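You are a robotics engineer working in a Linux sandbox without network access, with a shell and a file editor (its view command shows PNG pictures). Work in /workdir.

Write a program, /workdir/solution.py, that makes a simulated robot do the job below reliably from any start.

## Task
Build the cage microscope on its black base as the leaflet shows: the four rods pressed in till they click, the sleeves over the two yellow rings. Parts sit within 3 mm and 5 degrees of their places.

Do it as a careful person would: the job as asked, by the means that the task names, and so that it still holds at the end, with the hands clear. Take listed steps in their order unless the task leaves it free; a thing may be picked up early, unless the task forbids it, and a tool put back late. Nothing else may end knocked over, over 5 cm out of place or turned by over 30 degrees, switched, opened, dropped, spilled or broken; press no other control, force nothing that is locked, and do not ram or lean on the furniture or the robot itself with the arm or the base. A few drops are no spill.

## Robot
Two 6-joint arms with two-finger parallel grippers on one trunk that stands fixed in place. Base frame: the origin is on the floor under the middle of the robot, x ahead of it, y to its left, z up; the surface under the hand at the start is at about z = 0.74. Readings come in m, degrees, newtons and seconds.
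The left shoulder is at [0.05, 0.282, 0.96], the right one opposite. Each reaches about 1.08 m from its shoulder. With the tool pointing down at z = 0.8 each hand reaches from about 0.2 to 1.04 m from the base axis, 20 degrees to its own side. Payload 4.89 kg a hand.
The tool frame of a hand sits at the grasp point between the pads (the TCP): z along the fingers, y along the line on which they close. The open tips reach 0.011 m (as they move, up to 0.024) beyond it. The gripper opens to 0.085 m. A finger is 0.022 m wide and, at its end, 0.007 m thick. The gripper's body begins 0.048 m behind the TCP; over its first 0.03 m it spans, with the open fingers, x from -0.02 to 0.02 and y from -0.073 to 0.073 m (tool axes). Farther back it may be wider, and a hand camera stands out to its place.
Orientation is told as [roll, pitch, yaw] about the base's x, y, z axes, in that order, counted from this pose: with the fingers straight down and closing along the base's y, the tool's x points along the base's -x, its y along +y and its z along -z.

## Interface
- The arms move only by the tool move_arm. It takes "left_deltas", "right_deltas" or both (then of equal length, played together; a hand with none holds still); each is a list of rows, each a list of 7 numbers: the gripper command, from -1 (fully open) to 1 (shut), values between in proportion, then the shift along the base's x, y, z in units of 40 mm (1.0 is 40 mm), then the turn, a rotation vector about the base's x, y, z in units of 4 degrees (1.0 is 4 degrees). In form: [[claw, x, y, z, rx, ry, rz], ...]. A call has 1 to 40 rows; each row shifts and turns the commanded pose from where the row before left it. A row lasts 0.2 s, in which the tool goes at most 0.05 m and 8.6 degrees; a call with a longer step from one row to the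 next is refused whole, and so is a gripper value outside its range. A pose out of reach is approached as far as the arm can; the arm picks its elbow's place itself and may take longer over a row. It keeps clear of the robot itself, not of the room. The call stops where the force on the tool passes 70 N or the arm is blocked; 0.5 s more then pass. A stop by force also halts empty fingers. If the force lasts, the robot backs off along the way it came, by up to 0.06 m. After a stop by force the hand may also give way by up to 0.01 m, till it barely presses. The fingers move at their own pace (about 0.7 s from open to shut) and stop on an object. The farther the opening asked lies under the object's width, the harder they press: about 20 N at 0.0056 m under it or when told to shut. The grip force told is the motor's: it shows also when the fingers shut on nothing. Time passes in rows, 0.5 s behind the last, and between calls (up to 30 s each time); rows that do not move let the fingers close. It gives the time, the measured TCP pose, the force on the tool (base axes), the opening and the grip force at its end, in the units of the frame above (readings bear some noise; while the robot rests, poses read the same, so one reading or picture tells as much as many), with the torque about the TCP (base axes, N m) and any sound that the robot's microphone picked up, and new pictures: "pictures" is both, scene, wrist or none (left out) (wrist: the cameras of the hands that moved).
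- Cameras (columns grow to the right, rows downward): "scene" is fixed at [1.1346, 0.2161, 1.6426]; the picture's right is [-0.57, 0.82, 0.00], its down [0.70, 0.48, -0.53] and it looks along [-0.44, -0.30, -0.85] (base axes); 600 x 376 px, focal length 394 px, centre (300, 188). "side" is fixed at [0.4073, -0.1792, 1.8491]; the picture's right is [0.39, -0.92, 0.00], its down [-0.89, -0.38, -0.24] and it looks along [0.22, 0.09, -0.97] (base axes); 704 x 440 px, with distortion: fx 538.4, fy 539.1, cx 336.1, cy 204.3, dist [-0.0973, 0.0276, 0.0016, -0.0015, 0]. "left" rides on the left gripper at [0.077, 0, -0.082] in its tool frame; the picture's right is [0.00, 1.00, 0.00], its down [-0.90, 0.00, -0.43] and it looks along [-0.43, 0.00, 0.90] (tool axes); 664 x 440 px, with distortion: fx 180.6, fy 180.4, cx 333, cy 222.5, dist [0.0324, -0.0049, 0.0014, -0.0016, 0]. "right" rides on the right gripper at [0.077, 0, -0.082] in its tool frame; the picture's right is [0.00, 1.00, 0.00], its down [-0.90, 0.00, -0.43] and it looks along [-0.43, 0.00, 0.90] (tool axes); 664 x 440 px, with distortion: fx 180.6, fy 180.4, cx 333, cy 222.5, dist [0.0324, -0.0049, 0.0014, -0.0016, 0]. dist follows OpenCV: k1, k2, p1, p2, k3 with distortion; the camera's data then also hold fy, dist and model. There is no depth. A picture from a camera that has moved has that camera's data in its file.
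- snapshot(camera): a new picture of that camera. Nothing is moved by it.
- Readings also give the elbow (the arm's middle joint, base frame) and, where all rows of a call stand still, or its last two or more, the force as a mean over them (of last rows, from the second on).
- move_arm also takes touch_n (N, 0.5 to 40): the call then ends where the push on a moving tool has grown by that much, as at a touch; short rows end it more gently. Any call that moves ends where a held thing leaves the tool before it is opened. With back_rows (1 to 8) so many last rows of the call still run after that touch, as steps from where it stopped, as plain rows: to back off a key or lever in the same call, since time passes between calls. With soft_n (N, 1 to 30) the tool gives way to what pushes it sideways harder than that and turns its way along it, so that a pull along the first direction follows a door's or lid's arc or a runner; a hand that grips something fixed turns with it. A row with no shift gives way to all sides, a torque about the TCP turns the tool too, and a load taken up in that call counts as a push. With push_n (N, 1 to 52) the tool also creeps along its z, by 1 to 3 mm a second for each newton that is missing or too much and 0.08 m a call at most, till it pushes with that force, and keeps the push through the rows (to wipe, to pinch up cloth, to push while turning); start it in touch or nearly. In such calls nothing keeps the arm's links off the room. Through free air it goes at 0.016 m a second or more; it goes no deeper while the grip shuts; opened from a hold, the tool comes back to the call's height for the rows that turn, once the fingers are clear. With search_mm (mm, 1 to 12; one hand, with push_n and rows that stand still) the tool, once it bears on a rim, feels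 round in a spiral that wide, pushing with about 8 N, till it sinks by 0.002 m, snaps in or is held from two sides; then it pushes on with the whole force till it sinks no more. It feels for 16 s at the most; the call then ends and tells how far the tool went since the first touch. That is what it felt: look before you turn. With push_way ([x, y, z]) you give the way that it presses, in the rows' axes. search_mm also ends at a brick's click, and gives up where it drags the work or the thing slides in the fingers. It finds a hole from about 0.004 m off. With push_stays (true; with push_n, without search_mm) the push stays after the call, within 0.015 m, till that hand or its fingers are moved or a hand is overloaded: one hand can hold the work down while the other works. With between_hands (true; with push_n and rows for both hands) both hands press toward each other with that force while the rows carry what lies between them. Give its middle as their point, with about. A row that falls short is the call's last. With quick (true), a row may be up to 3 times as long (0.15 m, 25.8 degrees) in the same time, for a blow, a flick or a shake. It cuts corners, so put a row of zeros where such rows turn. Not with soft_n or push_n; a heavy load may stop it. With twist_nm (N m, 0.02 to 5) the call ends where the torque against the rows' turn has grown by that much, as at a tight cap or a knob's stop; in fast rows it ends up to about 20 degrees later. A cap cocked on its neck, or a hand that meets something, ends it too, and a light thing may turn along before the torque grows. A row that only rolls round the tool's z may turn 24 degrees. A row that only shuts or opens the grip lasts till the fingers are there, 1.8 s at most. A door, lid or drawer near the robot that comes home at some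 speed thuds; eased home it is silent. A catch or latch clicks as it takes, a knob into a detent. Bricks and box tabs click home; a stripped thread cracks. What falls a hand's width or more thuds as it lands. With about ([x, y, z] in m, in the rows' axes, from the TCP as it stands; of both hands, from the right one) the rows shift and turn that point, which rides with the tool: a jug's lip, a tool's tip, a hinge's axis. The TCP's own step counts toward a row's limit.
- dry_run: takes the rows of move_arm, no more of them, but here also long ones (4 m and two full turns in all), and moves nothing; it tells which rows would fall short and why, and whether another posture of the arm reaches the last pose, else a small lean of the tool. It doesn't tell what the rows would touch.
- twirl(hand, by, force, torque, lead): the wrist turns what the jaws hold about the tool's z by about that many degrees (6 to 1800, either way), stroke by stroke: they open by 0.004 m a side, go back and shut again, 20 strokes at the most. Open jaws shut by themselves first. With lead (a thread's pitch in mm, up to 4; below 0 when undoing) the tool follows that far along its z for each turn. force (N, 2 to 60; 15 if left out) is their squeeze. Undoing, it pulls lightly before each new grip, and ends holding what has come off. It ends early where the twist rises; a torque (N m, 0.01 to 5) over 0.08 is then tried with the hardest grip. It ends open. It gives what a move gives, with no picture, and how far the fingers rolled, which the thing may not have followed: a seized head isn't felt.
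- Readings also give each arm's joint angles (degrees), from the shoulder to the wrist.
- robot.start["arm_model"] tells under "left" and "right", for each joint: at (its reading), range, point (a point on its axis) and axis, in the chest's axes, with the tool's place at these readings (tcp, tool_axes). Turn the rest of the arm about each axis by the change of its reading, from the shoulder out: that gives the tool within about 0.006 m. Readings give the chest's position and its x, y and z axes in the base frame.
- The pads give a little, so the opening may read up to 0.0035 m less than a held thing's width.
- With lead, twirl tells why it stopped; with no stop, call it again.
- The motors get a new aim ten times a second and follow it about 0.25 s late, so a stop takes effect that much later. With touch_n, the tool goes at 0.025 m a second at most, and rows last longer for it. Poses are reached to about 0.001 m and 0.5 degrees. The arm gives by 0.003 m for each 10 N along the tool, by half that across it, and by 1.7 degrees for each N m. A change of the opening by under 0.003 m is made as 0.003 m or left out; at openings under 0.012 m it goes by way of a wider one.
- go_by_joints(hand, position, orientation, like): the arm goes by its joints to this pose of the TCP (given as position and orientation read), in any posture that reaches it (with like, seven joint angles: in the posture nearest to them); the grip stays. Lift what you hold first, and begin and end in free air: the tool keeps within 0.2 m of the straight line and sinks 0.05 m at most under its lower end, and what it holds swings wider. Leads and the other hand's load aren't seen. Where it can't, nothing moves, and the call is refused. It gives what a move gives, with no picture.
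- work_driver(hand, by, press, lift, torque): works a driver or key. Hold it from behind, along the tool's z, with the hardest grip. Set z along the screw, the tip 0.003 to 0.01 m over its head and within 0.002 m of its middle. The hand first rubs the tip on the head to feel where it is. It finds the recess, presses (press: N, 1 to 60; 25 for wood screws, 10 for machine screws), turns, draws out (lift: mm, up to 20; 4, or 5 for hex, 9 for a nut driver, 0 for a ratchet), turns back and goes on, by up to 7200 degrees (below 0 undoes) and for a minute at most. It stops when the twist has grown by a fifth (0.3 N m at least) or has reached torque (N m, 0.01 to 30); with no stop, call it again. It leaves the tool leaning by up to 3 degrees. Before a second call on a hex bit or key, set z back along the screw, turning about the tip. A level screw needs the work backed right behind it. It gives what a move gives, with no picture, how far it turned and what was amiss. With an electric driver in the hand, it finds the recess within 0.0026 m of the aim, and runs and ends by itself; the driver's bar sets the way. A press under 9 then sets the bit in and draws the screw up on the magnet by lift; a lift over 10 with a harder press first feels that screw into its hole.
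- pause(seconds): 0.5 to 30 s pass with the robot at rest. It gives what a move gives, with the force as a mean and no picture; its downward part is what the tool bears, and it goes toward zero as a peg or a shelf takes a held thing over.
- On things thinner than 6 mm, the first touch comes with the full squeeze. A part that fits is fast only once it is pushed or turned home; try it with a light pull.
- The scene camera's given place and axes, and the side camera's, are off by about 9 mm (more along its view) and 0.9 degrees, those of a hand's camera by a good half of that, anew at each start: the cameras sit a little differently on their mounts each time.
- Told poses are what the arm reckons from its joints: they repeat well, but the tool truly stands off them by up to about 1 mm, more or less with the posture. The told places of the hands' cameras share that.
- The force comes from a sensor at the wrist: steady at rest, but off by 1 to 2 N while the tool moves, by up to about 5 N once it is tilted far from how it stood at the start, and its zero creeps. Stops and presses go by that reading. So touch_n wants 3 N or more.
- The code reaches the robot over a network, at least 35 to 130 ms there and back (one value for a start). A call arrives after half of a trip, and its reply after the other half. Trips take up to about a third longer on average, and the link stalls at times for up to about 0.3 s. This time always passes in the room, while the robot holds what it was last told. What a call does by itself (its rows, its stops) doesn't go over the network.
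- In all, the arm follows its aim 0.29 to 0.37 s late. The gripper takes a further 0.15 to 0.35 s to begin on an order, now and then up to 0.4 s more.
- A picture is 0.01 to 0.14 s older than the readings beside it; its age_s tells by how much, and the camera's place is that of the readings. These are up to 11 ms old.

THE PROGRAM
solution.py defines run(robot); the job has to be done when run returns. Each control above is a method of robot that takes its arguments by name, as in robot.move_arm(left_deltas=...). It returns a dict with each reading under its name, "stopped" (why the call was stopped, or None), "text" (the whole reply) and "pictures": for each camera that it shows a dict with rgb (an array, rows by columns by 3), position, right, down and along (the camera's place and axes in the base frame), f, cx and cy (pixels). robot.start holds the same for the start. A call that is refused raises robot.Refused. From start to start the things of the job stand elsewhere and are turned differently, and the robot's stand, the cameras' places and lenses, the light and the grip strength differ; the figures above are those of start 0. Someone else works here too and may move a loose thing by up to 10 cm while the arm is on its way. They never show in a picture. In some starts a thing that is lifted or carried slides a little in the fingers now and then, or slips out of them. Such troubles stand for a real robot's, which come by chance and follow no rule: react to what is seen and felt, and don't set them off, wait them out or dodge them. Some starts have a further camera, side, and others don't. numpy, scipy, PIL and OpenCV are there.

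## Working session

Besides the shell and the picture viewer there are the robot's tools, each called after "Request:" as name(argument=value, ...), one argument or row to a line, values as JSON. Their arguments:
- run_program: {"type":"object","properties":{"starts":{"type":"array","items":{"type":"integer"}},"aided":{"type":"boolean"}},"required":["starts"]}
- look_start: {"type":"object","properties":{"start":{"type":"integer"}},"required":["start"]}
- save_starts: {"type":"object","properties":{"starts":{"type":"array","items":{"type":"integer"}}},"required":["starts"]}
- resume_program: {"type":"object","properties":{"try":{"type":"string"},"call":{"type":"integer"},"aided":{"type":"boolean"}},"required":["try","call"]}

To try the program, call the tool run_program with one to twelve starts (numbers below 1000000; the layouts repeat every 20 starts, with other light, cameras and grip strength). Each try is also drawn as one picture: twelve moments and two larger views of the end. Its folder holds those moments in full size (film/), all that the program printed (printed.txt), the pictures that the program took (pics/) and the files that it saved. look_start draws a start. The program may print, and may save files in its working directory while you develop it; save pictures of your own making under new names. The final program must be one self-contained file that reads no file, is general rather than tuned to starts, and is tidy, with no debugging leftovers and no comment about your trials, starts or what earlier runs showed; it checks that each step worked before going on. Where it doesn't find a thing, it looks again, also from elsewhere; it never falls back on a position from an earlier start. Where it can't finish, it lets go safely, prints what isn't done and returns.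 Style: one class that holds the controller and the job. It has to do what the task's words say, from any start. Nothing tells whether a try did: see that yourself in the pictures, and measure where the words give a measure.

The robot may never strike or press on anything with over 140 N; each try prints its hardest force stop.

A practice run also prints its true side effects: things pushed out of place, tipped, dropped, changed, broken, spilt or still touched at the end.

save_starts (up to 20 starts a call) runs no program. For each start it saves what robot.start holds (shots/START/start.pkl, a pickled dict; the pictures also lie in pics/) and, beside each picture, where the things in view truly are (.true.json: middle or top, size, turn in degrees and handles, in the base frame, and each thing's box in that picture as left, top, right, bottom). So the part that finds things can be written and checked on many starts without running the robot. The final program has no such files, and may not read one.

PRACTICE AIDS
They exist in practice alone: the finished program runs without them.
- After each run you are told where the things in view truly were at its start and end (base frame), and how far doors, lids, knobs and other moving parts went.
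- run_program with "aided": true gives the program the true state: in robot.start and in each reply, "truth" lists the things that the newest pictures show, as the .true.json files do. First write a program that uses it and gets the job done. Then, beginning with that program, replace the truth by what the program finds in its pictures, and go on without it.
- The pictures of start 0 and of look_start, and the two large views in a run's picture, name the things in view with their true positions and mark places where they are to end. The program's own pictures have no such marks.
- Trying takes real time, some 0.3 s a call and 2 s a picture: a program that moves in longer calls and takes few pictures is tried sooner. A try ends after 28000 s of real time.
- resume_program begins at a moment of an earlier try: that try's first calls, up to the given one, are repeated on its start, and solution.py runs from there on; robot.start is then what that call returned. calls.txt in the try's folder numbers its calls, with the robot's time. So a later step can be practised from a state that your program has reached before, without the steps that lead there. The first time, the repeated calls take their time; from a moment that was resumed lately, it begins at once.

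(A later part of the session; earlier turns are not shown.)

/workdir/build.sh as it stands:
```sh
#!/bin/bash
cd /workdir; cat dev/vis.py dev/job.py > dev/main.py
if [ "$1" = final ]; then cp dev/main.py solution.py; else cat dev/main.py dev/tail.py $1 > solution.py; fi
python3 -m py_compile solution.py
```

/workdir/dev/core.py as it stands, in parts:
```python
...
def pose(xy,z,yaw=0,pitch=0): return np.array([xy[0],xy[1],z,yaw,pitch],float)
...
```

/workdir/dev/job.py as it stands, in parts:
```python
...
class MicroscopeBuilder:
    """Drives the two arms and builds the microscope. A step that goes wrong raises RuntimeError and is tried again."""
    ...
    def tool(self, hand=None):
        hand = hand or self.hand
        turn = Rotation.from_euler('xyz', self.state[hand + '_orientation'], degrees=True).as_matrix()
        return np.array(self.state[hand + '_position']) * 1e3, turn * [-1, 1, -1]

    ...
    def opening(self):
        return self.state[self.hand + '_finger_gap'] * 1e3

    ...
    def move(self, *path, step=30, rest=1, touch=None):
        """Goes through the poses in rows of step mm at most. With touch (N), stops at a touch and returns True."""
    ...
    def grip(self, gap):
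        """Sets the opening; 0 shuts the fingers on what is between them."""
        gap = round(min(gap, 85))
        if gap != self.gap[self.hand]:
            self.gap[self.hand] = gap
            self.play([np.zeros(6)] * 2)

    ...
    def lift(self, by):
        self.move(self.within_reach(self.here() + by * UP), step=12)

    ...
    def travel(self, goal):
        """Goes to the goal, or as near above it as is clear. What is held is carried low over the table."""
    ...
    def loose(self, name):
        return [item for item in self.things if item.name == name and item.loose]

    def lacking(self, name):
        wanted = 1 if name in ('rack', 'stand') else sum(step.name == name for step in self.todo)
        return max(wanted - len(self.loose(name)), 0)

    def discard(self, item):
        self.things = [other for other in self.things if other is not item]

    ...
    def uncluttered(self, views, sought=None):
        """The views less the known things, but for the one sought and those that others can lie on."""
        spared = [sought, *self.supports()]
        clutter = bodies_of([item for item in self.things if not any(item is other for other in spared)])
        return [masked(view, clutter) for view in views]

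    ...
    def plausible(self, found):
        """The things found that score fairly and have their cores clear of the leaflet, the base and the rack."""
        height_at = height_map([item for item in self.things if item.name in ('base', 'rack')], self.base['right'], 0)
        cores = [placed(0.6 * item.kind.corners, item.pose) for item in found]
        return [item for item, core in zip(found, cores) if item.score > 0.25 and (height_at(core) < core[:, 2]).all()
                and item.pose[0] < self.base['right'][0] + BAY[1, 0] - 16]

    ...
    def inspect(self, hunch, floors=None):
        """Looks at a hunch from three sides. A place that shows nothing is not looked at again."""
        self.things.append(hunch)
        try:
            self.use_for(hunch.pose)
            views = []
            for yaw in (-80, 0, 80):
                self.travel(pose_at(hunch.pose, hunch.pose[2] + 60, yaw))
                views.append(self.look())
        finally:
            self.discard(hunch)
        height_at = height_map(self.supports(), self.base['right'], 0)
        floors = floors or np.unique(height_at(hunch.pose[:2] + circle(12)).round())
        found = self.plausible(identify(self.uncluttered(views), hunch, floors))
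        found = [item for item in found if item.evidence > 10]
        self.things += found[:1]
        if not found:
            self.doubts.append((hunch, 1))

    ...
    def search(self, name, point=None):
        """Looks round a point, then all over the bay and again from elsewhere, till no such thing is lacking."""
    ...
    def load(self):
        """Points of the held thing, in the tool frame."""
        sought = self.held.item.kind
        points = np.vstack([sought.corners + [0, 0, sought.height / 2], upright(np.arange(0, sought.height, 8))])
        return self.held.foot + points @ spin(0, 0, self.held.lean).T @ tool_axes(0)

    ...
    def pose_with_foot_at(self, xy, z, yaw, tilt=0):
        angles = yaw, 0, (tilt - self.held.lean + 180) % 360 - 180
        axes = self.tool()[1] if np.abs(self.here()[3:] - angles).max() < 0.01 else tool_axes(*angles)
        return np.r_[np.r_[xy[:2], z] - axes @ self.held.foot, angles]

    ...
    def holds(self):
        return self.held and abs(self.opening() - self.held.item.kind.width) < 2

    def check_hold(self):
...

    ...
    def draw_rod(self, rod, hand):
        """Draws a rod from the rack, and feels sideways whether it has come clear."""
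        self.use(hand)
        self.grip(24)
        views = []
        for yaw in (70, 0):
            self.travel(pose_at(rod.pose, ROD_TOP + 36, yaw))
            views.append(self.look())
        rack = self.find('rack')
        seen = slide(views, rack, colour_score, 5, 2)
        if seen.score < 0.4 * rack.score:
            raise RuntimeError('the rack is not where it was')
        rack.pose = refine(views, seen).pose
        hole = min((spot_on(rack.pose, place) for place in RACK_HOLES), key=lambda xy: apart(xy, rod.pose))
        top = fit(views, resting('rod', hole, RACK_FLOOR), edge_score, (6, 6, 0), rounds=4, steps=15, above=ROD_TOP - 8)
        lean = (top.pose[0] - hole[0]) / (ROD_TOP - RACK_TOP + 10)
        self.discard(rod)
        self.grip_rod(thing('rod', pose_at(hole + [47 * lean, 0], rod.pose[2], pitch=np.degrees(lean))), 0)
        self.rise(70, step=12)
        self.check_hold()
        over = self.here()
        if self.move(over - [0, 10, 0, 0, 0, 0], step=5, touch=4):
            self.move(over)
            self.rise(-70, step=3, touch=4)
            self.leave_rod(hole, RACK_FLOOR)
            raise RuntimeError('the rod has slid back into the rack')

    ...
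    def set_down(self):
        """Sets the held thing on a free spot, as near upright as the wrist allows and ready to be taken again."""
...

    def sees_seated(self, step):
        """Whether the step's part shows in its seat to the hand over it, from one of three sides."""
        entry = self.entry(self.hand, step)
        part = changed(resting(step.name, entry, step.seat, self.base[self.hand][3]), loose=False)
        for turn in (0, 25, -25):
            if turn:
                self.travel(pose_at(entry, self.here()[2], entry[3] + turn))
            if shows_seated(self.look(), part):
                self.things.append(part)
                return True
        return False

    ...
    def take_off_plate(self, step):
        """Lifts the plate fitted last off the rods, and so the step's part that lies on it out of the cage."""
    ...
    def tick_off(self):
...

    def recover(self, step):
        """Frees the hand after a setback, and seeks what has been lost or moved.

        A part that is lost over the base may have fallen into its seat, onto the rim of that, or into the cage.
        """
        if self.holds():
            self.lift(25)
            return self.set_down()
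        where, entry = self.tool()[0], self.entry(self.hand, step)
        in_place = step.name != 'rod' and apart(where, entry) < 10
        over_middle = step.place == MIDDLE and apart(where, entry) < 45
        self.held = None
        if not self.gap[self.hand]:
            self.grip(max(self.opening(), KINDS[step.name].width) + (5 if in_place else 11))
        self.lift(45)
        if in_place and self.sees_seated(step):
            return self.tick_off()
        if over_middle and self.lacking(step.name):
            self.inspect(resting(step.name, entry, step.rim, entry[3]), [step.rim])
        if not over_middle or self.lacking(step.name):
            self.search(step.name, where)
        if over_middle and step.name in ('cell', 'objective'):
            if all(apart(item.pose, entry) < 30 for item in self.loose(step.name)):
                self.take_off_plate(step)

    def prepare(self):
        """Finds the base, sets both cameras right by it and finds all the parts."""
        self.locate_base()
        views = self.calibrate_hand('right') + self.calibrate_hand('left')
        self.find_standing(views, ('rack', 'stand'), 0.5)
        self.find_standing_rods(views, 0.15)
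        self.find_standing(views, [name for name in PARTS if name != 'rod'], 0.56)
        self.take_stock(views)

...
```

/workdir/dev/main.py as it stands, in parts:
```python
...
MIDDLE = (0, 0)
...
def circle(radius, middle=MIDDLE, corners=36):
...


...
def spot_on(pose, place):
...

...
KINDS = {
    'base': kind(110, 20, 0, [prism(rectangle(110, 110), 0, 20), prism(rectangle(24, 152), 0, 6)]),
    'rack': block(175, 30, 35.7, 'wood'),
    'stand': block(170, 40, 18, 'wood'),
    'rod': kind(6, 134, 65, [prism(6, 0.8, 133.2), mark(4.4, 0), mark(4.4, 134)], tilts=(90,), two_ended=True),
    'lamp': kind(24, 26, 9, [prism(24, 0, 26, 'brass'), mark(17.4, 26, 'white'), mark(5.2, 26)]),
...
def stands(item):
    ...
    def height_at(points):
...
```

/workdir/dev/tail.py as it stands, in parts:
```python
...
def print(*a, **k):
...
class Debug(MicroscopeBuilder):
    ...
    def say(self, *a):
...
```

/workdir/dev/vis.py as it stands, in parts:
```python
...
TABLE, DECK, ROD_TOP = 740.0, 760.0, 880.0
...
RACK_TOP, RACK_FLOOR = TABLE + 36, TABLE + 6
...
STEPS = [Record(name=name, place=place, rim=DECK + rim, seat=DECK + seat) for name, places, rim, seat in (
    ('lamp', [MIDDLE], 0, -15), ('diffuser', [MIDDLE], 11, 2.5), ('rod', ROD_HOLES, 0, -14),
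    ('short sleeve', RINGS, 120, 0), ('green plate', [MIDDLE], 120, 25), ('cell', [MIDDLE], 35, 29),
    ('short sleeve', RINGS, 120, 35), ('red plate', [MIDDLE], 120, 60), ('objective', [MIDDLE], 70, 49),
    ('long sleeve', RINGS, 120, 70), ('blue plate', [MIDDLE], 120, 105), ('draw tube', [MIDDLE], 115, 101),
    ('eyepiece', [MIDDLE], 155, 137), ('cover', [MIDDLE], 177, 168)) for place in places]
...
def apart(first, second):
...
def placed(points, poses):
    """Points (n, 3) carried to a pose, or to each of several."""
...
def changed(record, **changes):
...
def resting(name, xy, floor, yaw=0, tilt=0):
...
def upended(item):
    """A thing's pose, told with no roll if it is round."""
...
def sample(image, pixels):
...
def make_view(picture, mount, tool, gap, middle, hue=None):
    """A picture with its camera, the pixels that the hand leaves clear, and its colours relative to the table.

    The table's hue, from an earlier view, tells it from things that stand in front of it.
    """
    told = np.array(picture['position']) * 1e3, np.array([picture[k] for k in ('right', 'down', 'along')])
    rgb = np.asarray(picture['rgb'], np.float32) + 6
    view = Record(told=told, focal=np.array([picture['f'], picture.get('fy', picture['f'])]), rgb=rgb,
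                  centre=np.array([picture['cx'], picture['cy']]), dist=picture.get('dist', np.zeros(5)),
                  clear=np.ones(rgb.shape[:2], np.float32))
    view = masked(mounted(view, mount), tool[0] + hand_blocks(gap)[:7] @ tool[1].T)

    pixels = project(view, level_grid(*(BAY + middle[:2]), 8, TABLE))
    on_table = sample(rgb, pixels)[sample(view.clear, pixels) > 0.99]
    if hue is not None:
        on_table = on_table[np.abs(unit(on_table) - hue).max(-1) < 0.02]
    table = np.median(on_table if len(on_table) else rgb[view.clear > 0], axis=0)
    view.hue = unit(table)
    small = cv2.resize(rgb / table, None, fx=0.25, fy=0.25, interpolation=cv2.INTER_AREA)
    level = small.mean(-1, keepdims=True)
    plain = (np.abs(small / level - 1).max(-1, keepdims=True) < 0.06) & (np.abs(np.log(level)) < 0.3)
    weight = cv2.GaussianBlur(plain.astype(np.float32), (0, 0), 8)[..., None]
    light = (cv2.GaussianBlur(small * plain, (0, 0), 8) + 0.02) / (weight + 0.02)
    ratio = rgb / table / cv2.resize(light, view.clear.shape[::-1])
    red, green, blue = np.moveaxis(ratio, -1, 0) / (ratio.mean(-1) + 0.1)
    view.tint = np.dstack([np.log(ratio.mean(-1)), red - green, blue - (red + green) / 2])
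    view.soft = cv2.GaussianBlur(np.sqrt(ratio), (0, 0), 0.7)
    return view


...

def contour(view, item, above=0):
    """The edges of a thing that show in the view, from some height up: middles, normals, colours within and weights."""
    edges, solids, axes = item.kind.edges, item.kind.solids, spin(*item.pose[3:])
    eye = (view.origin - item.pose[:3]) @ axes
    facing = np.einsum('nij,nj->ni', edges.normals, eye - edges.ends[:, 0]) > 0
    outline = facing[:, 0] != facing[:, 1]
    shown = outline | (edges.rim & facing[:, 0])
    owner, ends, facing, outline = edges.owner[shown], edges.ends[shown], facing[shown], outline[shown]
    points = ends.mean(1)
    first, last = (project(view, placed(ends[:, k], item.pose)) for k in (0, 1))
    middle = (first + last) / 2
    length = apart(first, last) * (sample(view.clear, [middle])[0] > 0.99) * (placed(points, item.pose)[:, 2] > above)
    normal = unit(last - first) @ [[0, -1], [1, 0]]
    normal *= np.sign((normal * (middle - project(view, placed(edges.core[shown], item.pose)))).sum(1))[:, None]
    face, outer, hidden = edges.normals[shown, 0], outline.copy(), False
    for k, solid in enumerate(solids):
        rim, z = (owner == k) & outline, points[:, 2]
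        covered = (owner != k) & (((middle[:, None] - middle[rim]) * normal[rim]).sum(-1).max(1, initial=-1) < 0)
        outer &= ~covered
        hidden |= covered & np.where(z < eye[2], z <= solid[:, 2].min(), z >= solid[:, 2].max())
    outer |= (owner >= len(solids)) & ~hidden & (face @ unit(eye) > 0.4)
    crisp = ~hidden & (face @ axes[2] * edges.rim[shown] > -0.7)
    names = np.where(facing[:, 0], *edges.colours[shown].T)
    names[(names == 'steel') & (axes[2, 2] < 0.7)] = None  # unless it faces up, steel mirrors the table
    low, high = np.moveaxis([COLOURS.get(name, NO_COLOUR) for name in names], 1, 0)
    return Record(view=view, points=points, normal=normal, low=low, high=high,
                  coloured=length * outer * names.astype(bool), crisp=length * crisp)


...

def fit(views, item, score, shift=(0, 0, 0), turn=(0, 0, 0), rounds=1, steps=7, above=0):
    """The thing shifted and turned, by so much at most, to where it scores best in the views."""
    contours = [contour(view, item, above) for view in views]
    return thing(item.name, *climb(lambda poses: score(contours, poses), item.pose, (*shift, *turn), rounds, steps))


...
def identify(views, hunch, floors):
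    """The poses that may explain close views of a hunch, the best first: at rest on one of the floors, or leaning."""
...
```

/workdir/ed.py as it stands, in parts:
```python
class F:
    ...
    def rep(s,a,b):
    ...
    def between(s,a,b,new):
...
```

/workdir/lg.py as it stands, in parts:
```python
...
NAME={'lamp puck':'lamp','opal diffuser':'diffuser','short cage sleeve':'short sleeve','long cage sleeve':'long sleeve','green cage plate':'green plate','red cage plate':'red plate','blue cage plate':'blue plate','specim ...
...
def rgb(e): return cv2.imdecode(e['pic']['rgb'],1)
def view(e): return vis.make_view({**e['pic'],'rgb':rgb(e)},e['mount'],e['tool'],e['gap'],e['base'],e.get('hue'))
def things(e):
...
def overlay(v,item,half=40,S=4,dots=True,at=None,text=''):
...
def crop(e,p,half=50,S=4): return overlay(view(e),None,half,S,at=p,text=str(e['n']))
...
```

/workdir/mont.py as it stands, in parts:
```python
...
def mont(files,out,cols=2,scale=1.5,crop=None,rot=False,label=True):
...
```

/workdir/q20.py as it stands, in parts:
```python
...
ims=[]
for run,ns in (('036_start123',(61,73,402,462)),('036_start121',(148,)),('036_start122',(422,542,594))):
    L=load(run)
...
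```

View /workdir/v/a.png

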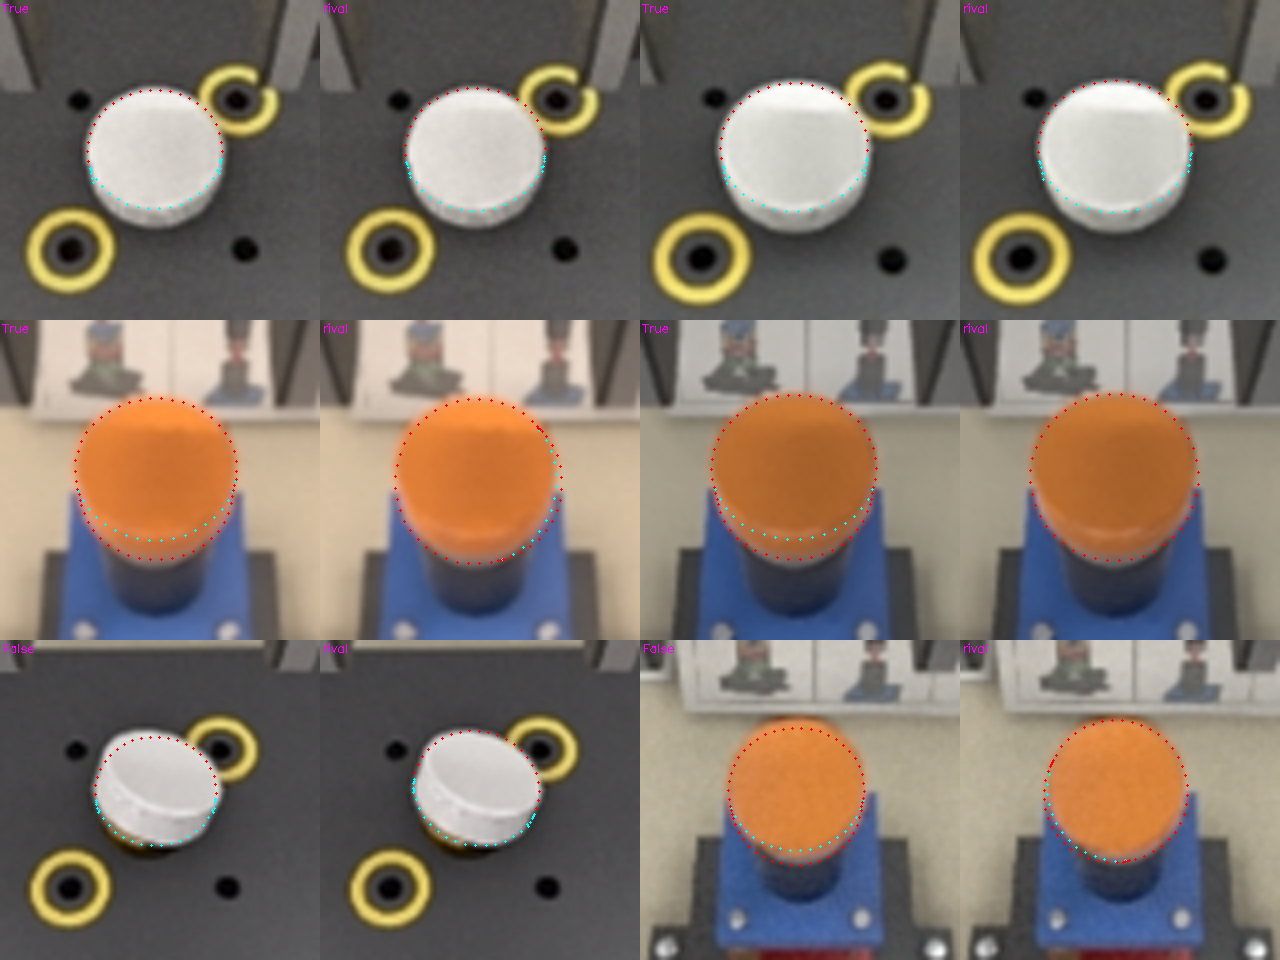

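```bash
cd /workdir && export OMP_NUM_THREADS=1 OPENBLAS_NUM_THREADS=1 && cp dev/job.py dev/job_v2f.py && cp dev/vis.py dev/vis_v2f.py && python3 - <<'E'
from ed import F
v=F('dev/vis.py')
v.rep('''def contour(view, item, above=0):
    """The edges of a thing that show in the view, from some height up: middles, normals, colours within and weights."""''','''def contour(view, item):
    """The edges of a thing that show over the view's floor: their middles, normals, colours within and weights."""''')
v.rep('''    length = apart(first, last) * (sample(view.clear, [middle])[0] > 0.99) * (placed(points, item.pose)[:, 2] > above)
''','''    in_sight = (sample(view.clear, [middle])[0] > 0.99) & (placed(points, item.pose)[:, 2] > view.floor)
    length = apart(first, last) * in_sight
''')
v.rep("rounds=1, steps=7, above=0):","rounds=1, steps=7):")
v.rep("[contour(view, item, above) for view in views]","[contour(view, item) for view in views]")
v.rep("clear=np.ones(rgb.shape[:2], np.float32))","clear=np.ones(rgb.shape[:2], np.float32), floor=0)")
j=F('dev/job.py')
j.rep('''        top = fit(views, resting('rod', hole, RACK_FLOOR), edge_score, (6, 6, 0), rounds=4, steps=15, above=ROD_TOP - 8)
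''','''        views = [changed(view, floor=ROD_TOP - 8) for view in views]
        top = fit(views, resting('rod', hole, RACK_FLOOR), edge_score, (6, 6, 0), rounds=4, steps=15)
''')
E
cat ed.py; grep -n "above" dev/vis.py | head
cat > q24.py <<'E'
from lg import *
L=load('036_start121')
E=[e for e in L if 66<=e['n']<=72]
print([(e['n'],e['tag']) for e in E],[t for t in E[0]['truth'] if 'lamp' in t['name']])
st=vis.STEPS[0]; b=E[0]['base']; ims=[]
for floor in (0,760):
    V=[vis.changed(view(e),floor=floor) for e in E]
    f=vis.identify(V,vis.resting('lamp',b,st.rim),[st.seat,st.rim])
    for t in f[:4]: print(floor,t.pose,vis.upended(t)[3:],round(t.score,2),round(t.evidence))
    ims+=[overlay(v,f[0],45,4) for v in V]
mont(ims,'/workdir/v/a.png',3,1)
E
time python3 q24.py
```

```text
class F:
    def __init__(s,p): s.p=p; s.s=open(p).read()
    def rep(s,a,b):
        assert s.s.count(a)==1,(s.s.count(a),a); s.s=s.s.replace(a,b); s.save()
    def between(s,a,b,new):
        i=s.s.index(a); j=s.s.index(b,i); s.s=s.s[:i]+new+s.s[j:]; s.save()
    def save(s): open(s.p,'w').write(s.s)
681:    """Whether the view shows a part at its seat, and not clearly better anywhere above it.
[(68, ['recover', 'inspect']), (70, ['recover', 'inspect']), (72, ['recover', 'inspect'])] [{'name': 'lamp puck', 'centre': [0.665, -0.171, 0.765], 'size': [0.024, 0.024, 0.026], 'yaw': 171.0, 'tilt': 45, 'foot_top_z': [0.746, 0.785]}]
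0 [ 664.7 -170.5  766.3  256.   -19.6   42.5] [-83.8   0.   46. ] 0.59 56
0 [ 667.3 -170.1  767.8  275.2   18.2   49.2] [-100.     0.    51.6] 0.5 43
0 [ 667.3 -175.3  758.8   73.6   -2.3  -11.1] [-118.     0.    11.3] 0.43 26
0 [ 666.7 -175.6  759.    35.1    5.5   -6.9] [-106.4    0.     8.9] 0.44 26
760 [ 667.  -170.1  767.6  299.9   36.7   37.4] [-98.2   0.   50.4] 0.52 44
760 [ 666.9 -176.   758.8   54.5    0.9   -7.4] [-118.5    0.     7.4] 0.49 27
760 [ 666.2 -176.3  758.6   36.7    3.9   -3.2] [-92.8   0.    5.1] 0.48 26
760 [ 664.3 -170.6  765.7   70.    30.5  141.9] [102.9  -0.  132.7] 0.52 25
real	0m13.064s
user	0m12.829s
sys	0m0.208s
```

View /workdir/v/a.png

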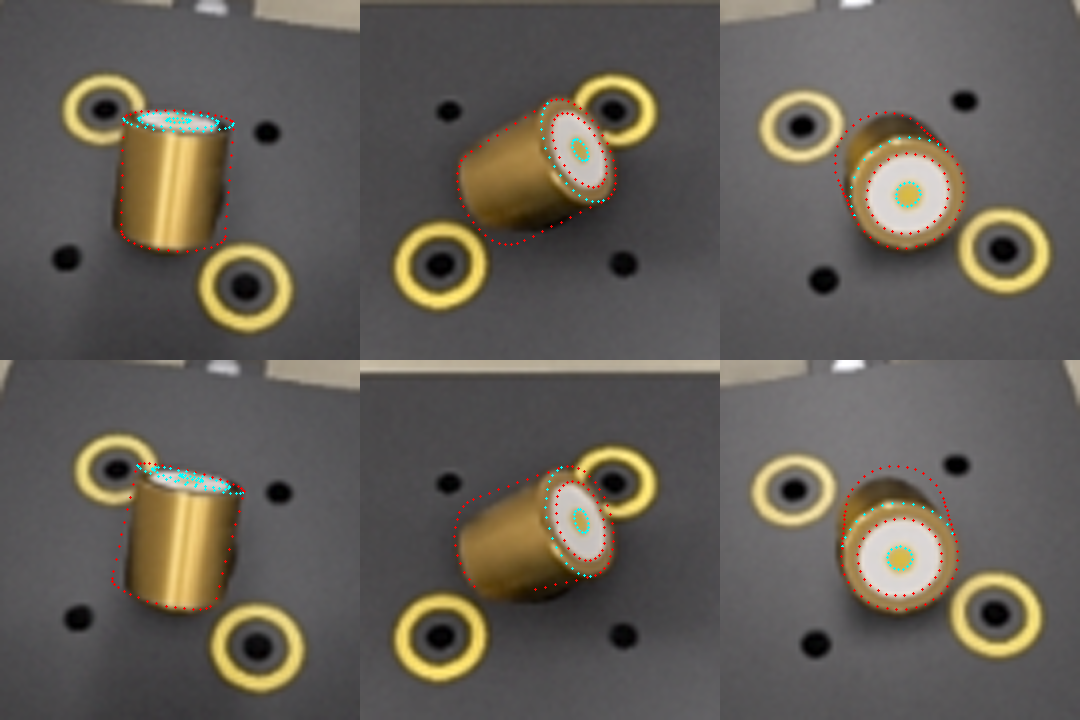

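```bash
cd /workdir && export OMP_NUM_THREADS=1 OPENBLAS_NUM_THREADS=1 && cp dev/job_v2f.py dev/job.py && cp dev/vis_v2f.py dev/vis.py && sed -n 276,300p dev/job.py && grep -E "^\[(3[7-9][0-9]|4[0-9][0-9])" runs/036_start121/dbg.txt | cut -c1-200 | head -30; cat > q25.py <<'E'
from lg import *
L=load('036_start121')
E=[e for e in L if 372<=e['n']<=392]
print([(e['n'],e['tag'][-1]) for e in E],[t for t in E[0]['truth'] if 'green' in t['name']])
mont([crop(e,[665,-170,810],70,3) for e in E[:6]],'/workdir/v/a.png',3,1)
E
python3 q25.py
```

```text
                self.travel(advanced(pose_at(middle, z, yaw + turn), back))
                close.append(self.look())
            mount, base, misfit = calibrate(close + views, self.base[hand])
            if misfit < 0.4:
                self.mount[hand], self.base[hand] = mount, base
                self.move(self.within_reach(self.here(930)))
                return [mounted(view, mount) for view in views]
        raise RuntimeError(f'the {hand} camera does not make out the yellow rings')

    def loose(self, name):
        return [item for item in self.things if item.name == name and item.loose]

    def lacking(self, name):
        wanted = 1 if name in ('rack', 'stand') else sum(step.name == name for step in self.todo)
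        return max(wanted - len(self.loose(name)), 0)

    def discard(self, item):
        self.things = [other for other in self.things if other is not item]

    def ruled_out(self, item):
        """Whether such a thing is known at this place already, or has too often failed to be there."""
        spent = [(other, 1) for other in self.loose(item.name)] + self.doubts
        return sum(doubt for other, doubt in spent
                   if other.name == item.name and np.linalg.norm((item.pose - other.pose)[:3]) < 20) >= 1

[371 s8] Setback: DROP green plate off [-14.4  -0.2].
[380 t826 r] inspect green plate [ 665.3 -169.7  885.    -0.     0.     0. ] s1.00 e0 -> decoy
[386 t839 r] stock {'green plate': 1}
[405 t880 r] stock {'green plate': 1}
[427 t930 r] stock {'green plate': 1}
[427 t930 r] did recover [ 792.6 -199.7  930.     0.     0.     0. ] short sleeve [ 645.4 -149.7  772.5   -0.     0.     0. ] s1.00 e0
[445 t970 r] stock {'green plate': 1}
[467 t1020 r] stock {'green plate': 1}
[485 t1060 r] stock {'green plate': 1}
[(376, 'inspect'), (378, 'inspect'), (380, 'inspect'), (382, 'search'), (384, 'search'), (386, 'search'), (390, 'survey'), (392, 'survey')] [{'name': 'green cage plate', 'centre': [0.675, -0.173, 0.803], 'size': [0.054, 0.054, 0.01], 'yaw': -92.0, 'tilt': 94, 'foot_top_z': [0.772, 0.834]}]
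```

View /workdir/v/a.png

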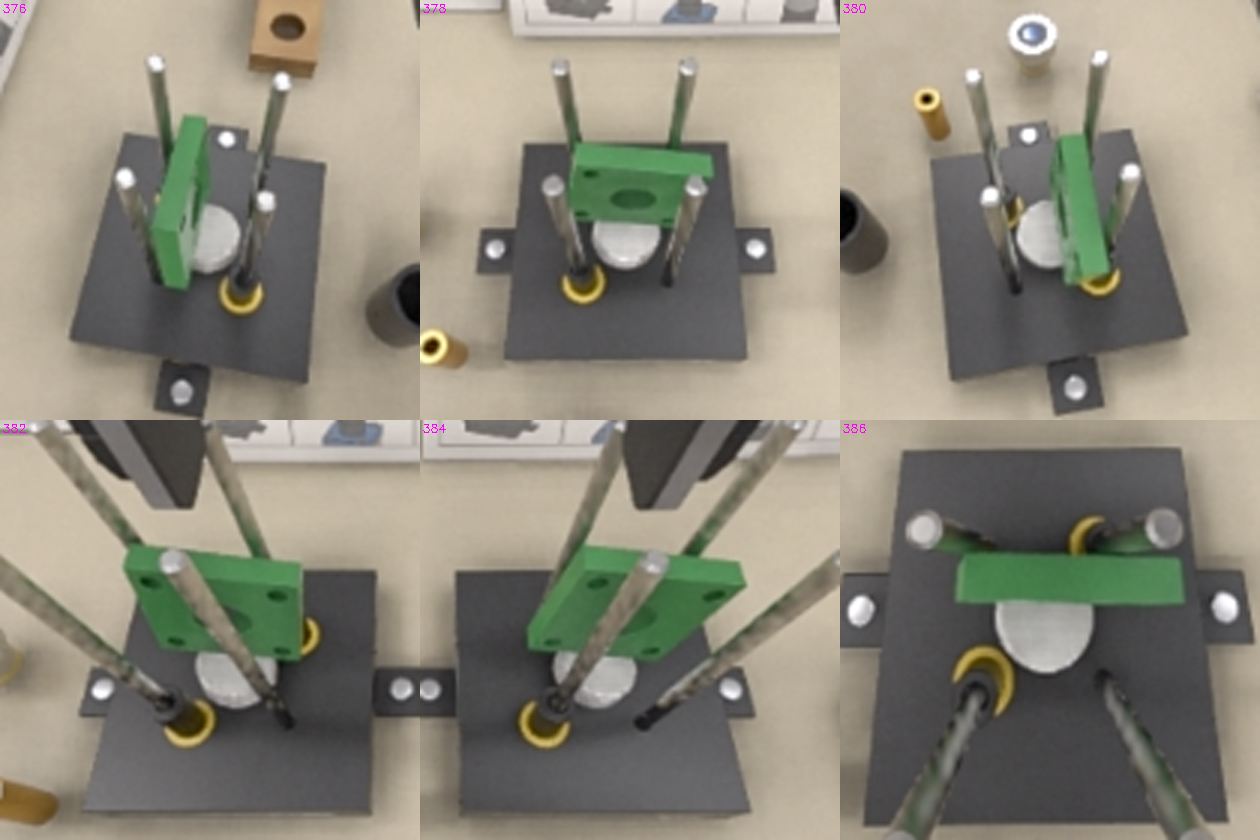

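```bash
cd /workdir && export OMP_NUM_THREADS=1 OPENBLAS_NUM_THREADS=1 && python3 - <<'E'
from ed import F
j=F('dev/job.py')
j.rep('''        """Looks at a hunch from three sides. A place that shows nothing is not looked at again."""''',
'''        """Looks from three sides at a hunch on the ground, or in a fit with these floors. A bare place is struck."""''')
j.rep('''        floors = floors or np.unique(height_at(hunch.pose[:2] + circle(12)).round())
        found = self.plausible(identify(self.uncluttered(views), hunch, floors))
        found = [item for item in found if item.evidence > 10]
''','''        found = identify(self.uncluttered(views), hunch, floors or np.unique(height_at(hunch.pose[:2] + circle(12))))
        found = [item for item in (found if floors else self.plausible(found)) if item.evidence > 10]
''')
E
grep -n "round())" dev/job.py; cat > q26.py <<'E'
from lg import *
import importlib.util
sp=importlib.util.spec_from_file_location('m','/workdir/dev/main.py'); m=importlib.util.module_from_spec(sp); sp.loader.exec_module(m)
def run(name,ns):
    L=load(name); E=[e for e in L if e['n'] in ns]; e=E[0]
    st=vis.STEPS[e['step']]; b=e['base']
    x=m.MicroscopeBuilder.__new__(m.MicroscopeBuilder); x.things=[t for t in things(e) if t.name!=st.name]; x.base={'right':b}
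    V=x.uncluttered([view(e) for e in E])
    f=vis.identify(V,vis.resting(st.name,b,st.rim,b[3]),[st.seat,st.rim])
    print(name,[(t['centre'],t['tilt']) for t in e['truth'] if NAME.get(t['name'])==st.name])
    for t in f[:3]: print('  ',t.pose,vis.upended(t)[3:],round(t.score,2),round(t.evidence))
    return [overlay(v,f[0],60,3) for v in V]
ims=run('036_start121',(376,378,380))+run('036_start122',(326,328,330))
mont(ims,'/workdir/v/a.png',3,1)
E
./build.sh; time python3 q26.py
```

```text
036_start121 [([0.675, -0.173, 0.803], 94)]
   [ 675.7 -172.9  802.8   -1.4    9.9   93.7] [-1.4  9.9 93.7] 0.93 21
   [ 674.6 -168.8  812.    -0.8    0.    90. ] [-0.8  0.  90. ] 0.62 12
   [ 692.5 -165.8  771.1   98.6   23.9  -14.2] [ 98.6  23.9 -14.2] 0.24 2
036_start122 [([0.617, -0.169, 0.885], 0)]
   [ 616.6 -168.7  885.    -0.3    0.     0. ] [-0.3  0.   0. ] 0.85 105
   [ 616.8 -168.8  884.3   -0.4   -1.2   -0.8] [-0.4 -1.2 -0.8] 0.91 87
   [ 625.2 -164.1  790.    21.8    0.     0. ] [21.8  0.   0. ] 0.1 0
real	0m15.523s
user	0m15.161s
sys	0m0.262s
```

View /workdir/v/a.png

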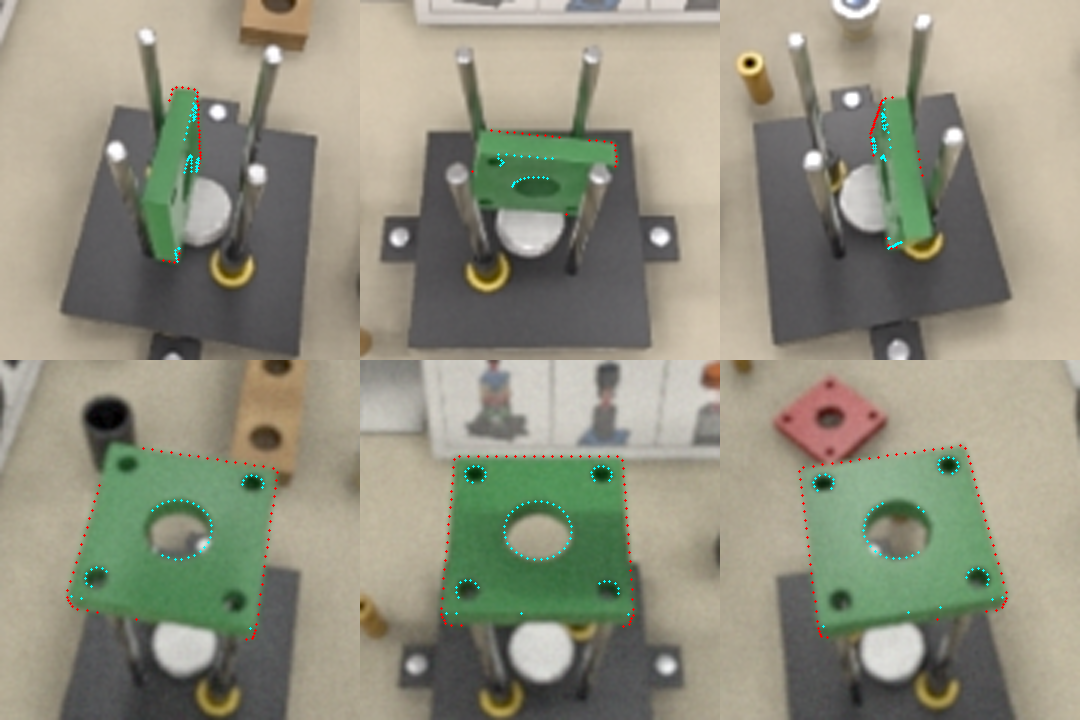

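```bash
cd /workdir && export OMP_NUM_THREADS=1 OPENBLAS_NUM_THREADS=1 && python3 - <<'E'
from ed import F
j=F('dev/job.py')
j.between('''    def recover(self, step):''','''    def prepare(self):''','''    def fell_home(self, step):
        """Looks into the fit in the middle of the base for a lost part. True if it has fallen square into its seat."""
        self.inspect(self.seated(step, step.rim), [step.seat, step.rim])
        for item in self.loose(step.name):
            if stands(item) and np.linalg.norm((item.pose - self.seated(step).pose)[:3]) < 2.5:
                self.discard(item)
                self.things.append(self.seated(step))
                return True
        return False

    def recover(self, step):
        """Frees the hand after a setback, and seeks what has been lost or moved.

        A part that is lost over the base may have fallen into its seat, onto the rim of that, or into the cage.
        """
        if self.holds():
            self.lift(25)
            return self.set_down()
        where, entry = self.tool()[0], self.entry(self.hand, step)
        in_place = apart(where, entry) < 10
        over_middle = step.place == MIDDLE and apart(where, entry) < 45
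        self.held = None
        if not self.gap[self.hand]:
            self.grip(max(self.opening(), KINDS[step.name].width) + (5 if in_place else 11))
        self.lift(45)
        if in_place and 'sleeve' in step.name and self.sees_seated(step):
            return self.tick_off()
        if over_middle and self.lacking(step.name) and self.fell_home(step):
            return self.tick_off()
        if not over_middle or self.lacking(step.name):
            self.search(step.name, where)
        if over_middle and step.name in ('cell', 'objective'):
            if all(apart(item.pose, entry) < 30 for item in self.loose(step.name)):
                self.take_off_plate(step)

''')
j.rep('''    def sees_seated(self, step):
        """Whether the step's part shows in its seat to the hand over it, from one of three sides."""
        entry = self.entry(self.hand, step)
        part = changed(resting(step.name, entry, step.seat, self.base[self.hand][3]), loose=False)
''','''    def seated(self, step):
        """The step's part as it is when fitted."""
        base = self.base[self.hand]
        return changed(resting(step.name, spot_on(base, step.place), step.seat, base[3]), loose=False)

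    def sees_seated(self, step):
        """Whether the step's part shows in its seat to the hand over it, from one of three sides."""
        entry, part = self.entry(self.hand, step), self.seated(step)
''')
j.rep("self.inspect(self.seated(step, step.rim), [step.seat, step.rim])","self.inspect(resting(step.name, self.base[self.hand], step.rim), [step.seat, step.rim])")
j.rep("in_place = apart(where, entry) < 10","in_place = step.name != 'rod' and apart(where, entry) < 10")
E
cat > dev/x_over.py <<'E'

class Dropper(Debug):
    def __init__(self, robot):
        super().__init__(robot)
        self.rng = np.random.default_rng(int(robot.start['pictures']['scene']['rgb'].sum()))
        self.plan = [self.rng.random() < (0.9 if s.place == MIDDLE else 0.1) for s in STEPS]
    def lower_into(self, step):
        k = 20 - len(self.todo)
        if self.plan[k]:
            self.plan[k] = False
            entry = self.entry(self.hand, step); off = self.rng.normal(0, 1, 2) * self.rng.choice([0.6, 1.2, 2.5])
            self.travel(self.pose_with_foot_at(entry[:2] + off, step.rim + 20, entry[3]))
            self.move(self.pose_with_foot_at(entry[:2] + off, step.rim + self.rng.choice([6, 12, 20]), entry[3]))
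            self.check_hold()
            self.grip(self.opening() + 8); self.n += 1
            self.state = self.robot.pause(seconds=0.5)
            raise RuntimeError(f'DROP {step.name} off {off}')
        return super().lower_into(step)
    def fell_home(self, step):
        r = super().fell_home(step)
        T = [(np.array(t['centre']) * 1e3 - self.seated(step).pose[:3], t['tilt']) for t in self.truth or [] if step.name.split()[-1] in t['name'] and step.name.split()[0] in t['name'] and ('cover' in t['name']) == (step.name == 'cover')]
        self.say('HOME', step.name, r, T)
        return r
Debug = Dropper
E
./build.sh dev/x_over.py
```

```text
(no output)
```

Request:
run_program(
  starts=[121,122,123,126],
  aided=true,
)

```text
start 121: the program ran to its end; ended at 2701 s after 980 calls; force stops 0; side effects: cm draw tube on the floor; picture: runs/037_start121/film.png
truly, at the start (base frame, m): lamp puck middle [0.575, -0.411, 0.753], turned 133.0 degrees; opal diffuser middle [0.5, -0.347, 0.745], turned 0.0 degrees; short cage sleeve middle [0.622, -0.01, 0.752], turned 104.0 degrees; short cage sleeve middle [0.543, 0.078, 0.752], turned -165.0 degrees; green cage plate middle [0.519, -0.073, 0.745], turned -175.0 degrees; short cage sleeve middle [0.57, -0.238, 0.752], turned 150.0 degrees; short cage sleeve middle [0.572, 0.22, 0.752], turned 129.0 degrees; red cage plate middle [0.685, 0.218, 0.745], turned -86.0 degrees; long cage sleeve middle [0.614, -0.087, 0.757], turned 116.0 degrees; long cage sleeve middle [0.603, 0.073, 0.757], turned -122.0 degrees; blue cage plate middle [0.684, 0.048, 0.745], turned 32.0 degrees; specimen cell middle [0.531, -0.284, 0.747], turned 135.0 degrees; cage objective middle [0.676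, -0.053, 0.756], turned -145.0 degrees; draw tube middle [0.57, -0.153, 0.767], turned -30.0 degrees; cage eyepiece middle [0.492, -0.139, 0.76], turned -84.0 degrees; eyepiece cover middle [0.66, -0.542, 0.746], turned -30.0 degrees
truly, at the end (base frame, m): lamp puck middle [0.665, -0.17, 0.758], turned -36.0 degrees; opal diffuser middle [0.665, -0.17, 0.768], turned -2.0 degrees; short cage sleeve middle [0.645, -0.15, 0.772], turned 57.0 degrees; short cage sleeve middle [0.685, -0.19, 0.807], turned 114.0 degrees; green cage plate middle [0.665, -0.17, 0.79], turned -90.0 degrees; short cage sleeve middle [0.685, -0.19, 0.772], turned 94.0 degrees; short cage sleeve middle [0.645, -0.15, 0.807], turned 80.0 degrees; red cage plate middle [0.665, -0.17, 0.825], turned 180.0 degrees; long cage sleeve middle [0.685, -0.19, 0.847], turned 132.0 degrees; long cage sleeve middle [0.645, -0.15, 0.847], turned -168.0 degrees; blue cage plate middle [0.665, -0.17, 0.87], turned 0.0 degrees; specimen cell middle [0.665, -0.17, 0.796], turned 134.0 degrees; cage objective middle [0.664, -0.17, 0.825], turned -16.0 degrees; draw tube middle [-0.602, -0.446, 0.015], turned -79.0 degrees; cage eyepiece middle [0.492, -0.139, 0.76], turned -84.0 degrees; eyepiece cover middle [0.66, -0.542, 0.746], turned -30.0 degrees
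[60 s0] Setback: DROP lamp off [1.3 1.3].
[108 s1] Setback: DROP diffuser off [ 0.4 -0.3].
[256 s8] Setback: DROP green plate off [-0.   1.6].
[272 s8] Setback: stopped in row 3 (right hand): the held thing left the tool; the commanded pose is now the measured o
[318 s11] Setback: the fingers missed the short sleeve.
[360 s12] Setback: DROP red plate off [-0.6  0.9].
[381 s13] Setback: DROP objective off [6.2 4.8].
[653 s16] Setback: DROP blue plate off [ 0.6 -0.4].
[672 s17] Setback: DROP draw tube off [ 2.2 -1.9].
Stopped: no draw tube is to be seen. Not done: draw tube, eyepiece, cover
cpu 611

start 122: the program ran to its end; ended at 2307 s after 987 calls; force stops 0; side effects: none; picture: runs/037_start122/film.png
truly, at the start (base frame, m): lamp puck middle [0.714, -0.186, 0.753], turned 134.0 degrees; opal diffuser middle [0.44, -0.162, 0.745], turned -155.0 degrees; short cage sleeve middle [0.485, 0.113, 0.752], turned -161.0 degrees; short cage sleeve middle [0.594, 0.079, 0.752], turned 70.0 degrees; green cage plate middle [0.489, -0.236, 0.745], turned -105.0 degrees; short cage sleeve middle [0.649, 0.213, 0.752], turned -82.0 degrees; short cage sleeve middle [0.54, -0.076, 0.752], turned -30.0 degrees; red cage plate middle [0.604, -0.001, 0.745], turned 128.0 degrees; long cage sleeve middle [0.548, 0.062, 0.757], turned -80.0 degrees; long cage sleeve middle [0.637, -0.077, 0.757], turned -153.0 degrees; blue cage plate middle [0.474, 0.033, 0.745], turned 77.0 degrees; specimen cell middle [0.497, -0.389, 0.747], turned -39.0 degrees; cage objective middle [0.522, -0.304, 0.756], turned 78.0 degrees; draw tube middle [0.68, -0.284, 0.767], turned -77.0 degrees; cage eyepiece middle [0.711, -0.391, 0.76], turned 30.0 degrees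; eyepiece cover middle [0.469, -0.081, 0.746], turned 37.0 degrees
truly, at the end (base frame, m): lamp puck middle [0.615, -0.17, 0.758], turned -176.0 degrees; opal diffuser middle [0.615, -0.17, 0.768], turned -171.0 degrees; short cage sleeve middle [0.635, -0.19, 0.807], turned 151.0 degrees; short cage sleeve middle [0.595, -0.15, 0.773], turned 28.0 degrees; green cage plate middle [0.615, -0.17, 0.79], turned -90.0 degrees; short cage sleeve middle [0.595, -0.15, 0.807], turned -125.0 degrees; short cage sleeve middle [0.635, -0.19, 0.772], turned -79.0 degrees; red cage plate middle [0.615, -0.17, 0.825], turned 90.0 degrees; long cage sleeve middle [0.595, -0.15, 0.847], turned -125.0 degrees; long cage sleeve middle [0.635, -0.19, 0.847], turned -123.0 degrees; blue cage plate middle [0.615, -0.17, 0.87], turned 90.0 degrees; specimen cell middle [0.615, -0.17, 0.796], turned -30.0 degrees; cage objective middle [0.615, -0.17, 0.825], turned 21.0 degrees; draw tube middle [0.615, -0.17, 0.888], turned -80.0 degrees; cage eyepiece middle [0.615, -0.17, 0.917], turned 44.0 degrees; eyepiece cover middle [0.615, -0.17, 0.934], turned 33.0 degrees
[59 s0] Setback: DROP lamp off [-0.8  0.6].
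[132 s1] Setback: DROP diffuser off [0.8 0.7].
[162 s1] Setback: the fingers missed the diffuser.
[282 s4] Setback: stopped in row 12 (left hand): the held thing left the tool; the commanded pose is now the measured o
[318 s4] Setback: stopped in row 18 (left hand): the held thing left the tool; the commanded pose is now the measured o
[453 s8] Setback: DROP green plate off [-1.2 -1.3].
[472 s9] Setback: DROP cell off [-0.5 -0.3].
[513 s11] Setback: the short sleeve sticks above its seat.
[548 s12] Setback: DROP red plate off [-0.8 -2.5].
[583 s13] Setback: DROP objective off [-0.8  0.9].
[724 s14] Setback: DROP long sleeve off [0.8 0.7].
[753 s16] Setback: DROP blue plate off [-1.5  0.6].
[772 s17] Setback: DROP draw tube off [-0.8 -0.5].
[791 s18] Setback: DROP eyepiece off [ 0.8 -0.1].
[811 s19] Setback: DROP cover off [ 0.5 -0.8].
Stopped: no cover is to be seen. Not done: cover
cpu 227

start 123: the program ran to its end; ended at 1522 s after 690 calls; force stops 0; side effects: cm cover on the floor; picture: runs/037_start123/film.png
truly, at the start (base frame, m): lamp puck middle [0.658, -0.32, 0.753], turned 80.0 degrees; opal diffuser middle [0.68, -0.247, 0.745], turned -77.0 degrees; short cage sleeve middle [0.531, -0.062, 0.752], turned -87.0 degrees; short cage sleeve middle [0.531, -0.24, 0.752], turned -15.0 degrees; green cage plate middle [0.584, 0.063, 0.745], turned -81.0 degrees; short cage sleeve middle [0.432, 0.193, 0.752], turned -81.0 degrees; short cage sleeve middle [0.501, 0.007, 0.752], turned 104.0 degrees; red cage plate middle [0.66, 0.282, 0.745], turned -20.0 degrees; long cage sleeve middle [0.526, -0.105, 0.757], turned -66.0 degrees; long cage sleeve middle [0.726, 0.111, 0.757], turned 42.0 degrees; blue cage plate middle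 [0.689, 0.004, 0.745], turned -72.0 degrees; specimen cell middle [0.706, -0.431, 0.747], turned 46.0 degrees; cage objective middle [0.481, -0.044, 0.756], turned 110.0 degrees; draw tube middle [0.644, -0.421, 0.767], turned 31.0 degrees; cage eyepiece middle [0.465, -0.343, 0.76], turned 128.0 degrees; eyepiece cover middle [0.51, -0.167, 0.746], turned -135.0 degrees
truly, at the end (base frame, m): lamp puck middle [0.615, -0.12, 0.758], turned 85.0 degrees; opal diffuser middle [0.615, -0.12, 0.768], turned -80.0 degrees; short cage sleeve middle [0.635, -0.14, 0.773], turned -126.0 degrees; short cage sleeve middle [0.595, -0.1, 0.772], turned -59.0 degrees; green cage plate middle [0.615, -0.12, 0.79], turned -90.0 degrees; short cage sleeve middle [0.595, -0.1, 0.807], turned -153.0 degrees; short cage sleeve middle [0.635, -0.14, 0.807], turned 55.0 degrees; red cage plate middle [0.615, -0.12, 0.825], turned 0.0 degrees; long cage sleeve middle [0.635, -0.14, 0.847], turned -112.0 degrees; long cage sleeve middle [0.595, -0.1, 0.847], turned -3.0 degrees; blue cage plate middle [0.615, -0.12, 0.87], turned -90.0 degrees; specimen cell middle [0.612, -0.12, 0.8], turned -12.0 degrees; cage objective middle [0.616, -0.12, 0.825], turned 101.0 degrees; draw tube middle [0.615, -0.121, 0.888], turned 34.0 degrees; cage eyepiece middle [0.615, -0.121, 0.917], turned 111.0 degrees; eyepiece cover middle [0.077, -0.242, 0.018], turned -101.0 degrees
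[55 s0] Setback: the fingers missed the lamp.
[81 s0] Setback: DROP lamp off [-0.7 -0.4].
[129 s1] Setback: DROP diffuser off [0.4 0.9].
[297 s8] Setback: DROP green plate off [2.2 1.3].
[333 s9] Setback: DROP cell off [-0.5 -1.3].
[385 s12] Setback: DROP red plate off [ 0.2 -0.7].
[404 s13] Setback: DROP objective off [2.5 2. ].
[457 s16] Setback: DROP blue plate off [0.7 0.6].
[477 s17] Setback: DROP draw tube off [-0.   0.1].
[496 s18] Setback: DROP eyepiece off [-0.2  2.5].
[515 s19] Setback: DROP cover off [ 4.  -2.9].
Stopped: no cover is to be seen. Not done: cover
cpu 144

start 126: the program ran to its end; ended at 1321 s after 592 calls; force stops 0; side effects: cm diffuser on the floor; picture: runs/037_start126/film.png
truly, at the start (base frame, m): lamp puck middle [0.856, -0.083, 0.753], turned 87.0 degrees; opal diffuser middle [0.746, -0.526, 0.745], turned -91.0 degrees; short cage sleeve middle [0.638, -0.193, 0.752], turned -124.0 degrees; short cage sleeve middle [0.783, -0.276, 0.752], turned 161.0 degrees; green cage plate middle [0.816, 0.035, 0.745], turned -49.0 degrees; short cage sleeve middle [0.825, 0.178, 0.752], turned 27.0 degrees; short cage sleeve middle [0.611, 0.039, 0.752], turned -147.0 degrees; red cage plate middle [0.73, 0.223, 0.745], turned 156.0 degrees; long cage sleeve middle [0.89, 0.039, 0.757], turned -138.0 degrees; long cage sleeve middle [0.676, -0.145, 0.757], turned -37.0 degrees; blue cage plate middle [0.625, 0.228, 0.745], turned -157.0 degrees; specimen cell middle [0.653, -0.364, 0.747], turned -83.0 degrees; cage objective middle [0.854, -0.513, 0.756], turned 66.0 degrees; draw tube middle [0.86, -0.348, 0.767], turned 90.0 degrees; cage eyepiece middle [0.678, -0.305, 0.76], turned -46.0 degrees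; eyepiece cover middle [0.628, -0.467, 0.746], turned -166.0 degrees
truly, at the end (base frame, m): lamp puck middle [0.765, -0.17, 0.758], turned 19.0 degrees; opal diffuser middle [0.65, -1.21, 0.015], turned -69.0 degrees; short cage sleeve middle [0.745, -0.15, 0.772], turned 33.0 degrees; short cage sleeve middle [0.785, -0.19, 0.772], turned 79.0 degrees; green cage plate middle [0.765, -0.17, 0.79], turned -90.0 degrees; short cage sleeve middle [0.745, -0.15, 0.807], turned -79.0 degrees; short cage sleeve middle [0.785, -0.19, 0.807], turned 168.0 degrees; red cage plate middle [0.765, -0.17, 0.825], turned 180.0 degrees; long cage sleeve middle [0.745, -0.15, 0.847], turned 177.0 degrees; long cage sleeve middle [0.785, -0.19, 0.847], turned -73.0 degrees; blue cage plate middle [0.765, -0.17, 0.87], turned 180.0 degrees; specimen cell middle [0.765, -0.17, 0.796], turned -82.0 degrees; cage objective middle [0.765, -0.17, 0.825], turned 65.0 degrees; draw tube middle [0.765, -0.17, 0.888], turned 90.0 degrees; cage eyepiece middle [0.765, -0.171, 0.917], turned -50.0 degrees; eyepiece cover middle [0.766, -0.17, 0.934], turned -166.0 degrees
[60 s0] Setback: DROP lamp off [ 3.7 -0.5].
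[106 s1] Setback: DROP diffuser off [-0.3  1.7].
[270 s7] Setback: DROP short sleeve off [ 0.8 -2.4].
[342 s8] Setback: DROP green plate off [ 0.2 -0.8].
[361 s9] Setback: DROP cell off [-5.3  1.5].
[440 s12] Setback: DROP red plate off [-2.1  0.8].
[491 s14] Setback: DROP long sleeve off [0.4 0. ].
[549 s17] Setback: DROP draw tube off [-0.4  1. ].
[568 s18] Setback: DROP eyepiece off [0.2 0.5].
The microscope is built.
cpu 114
```

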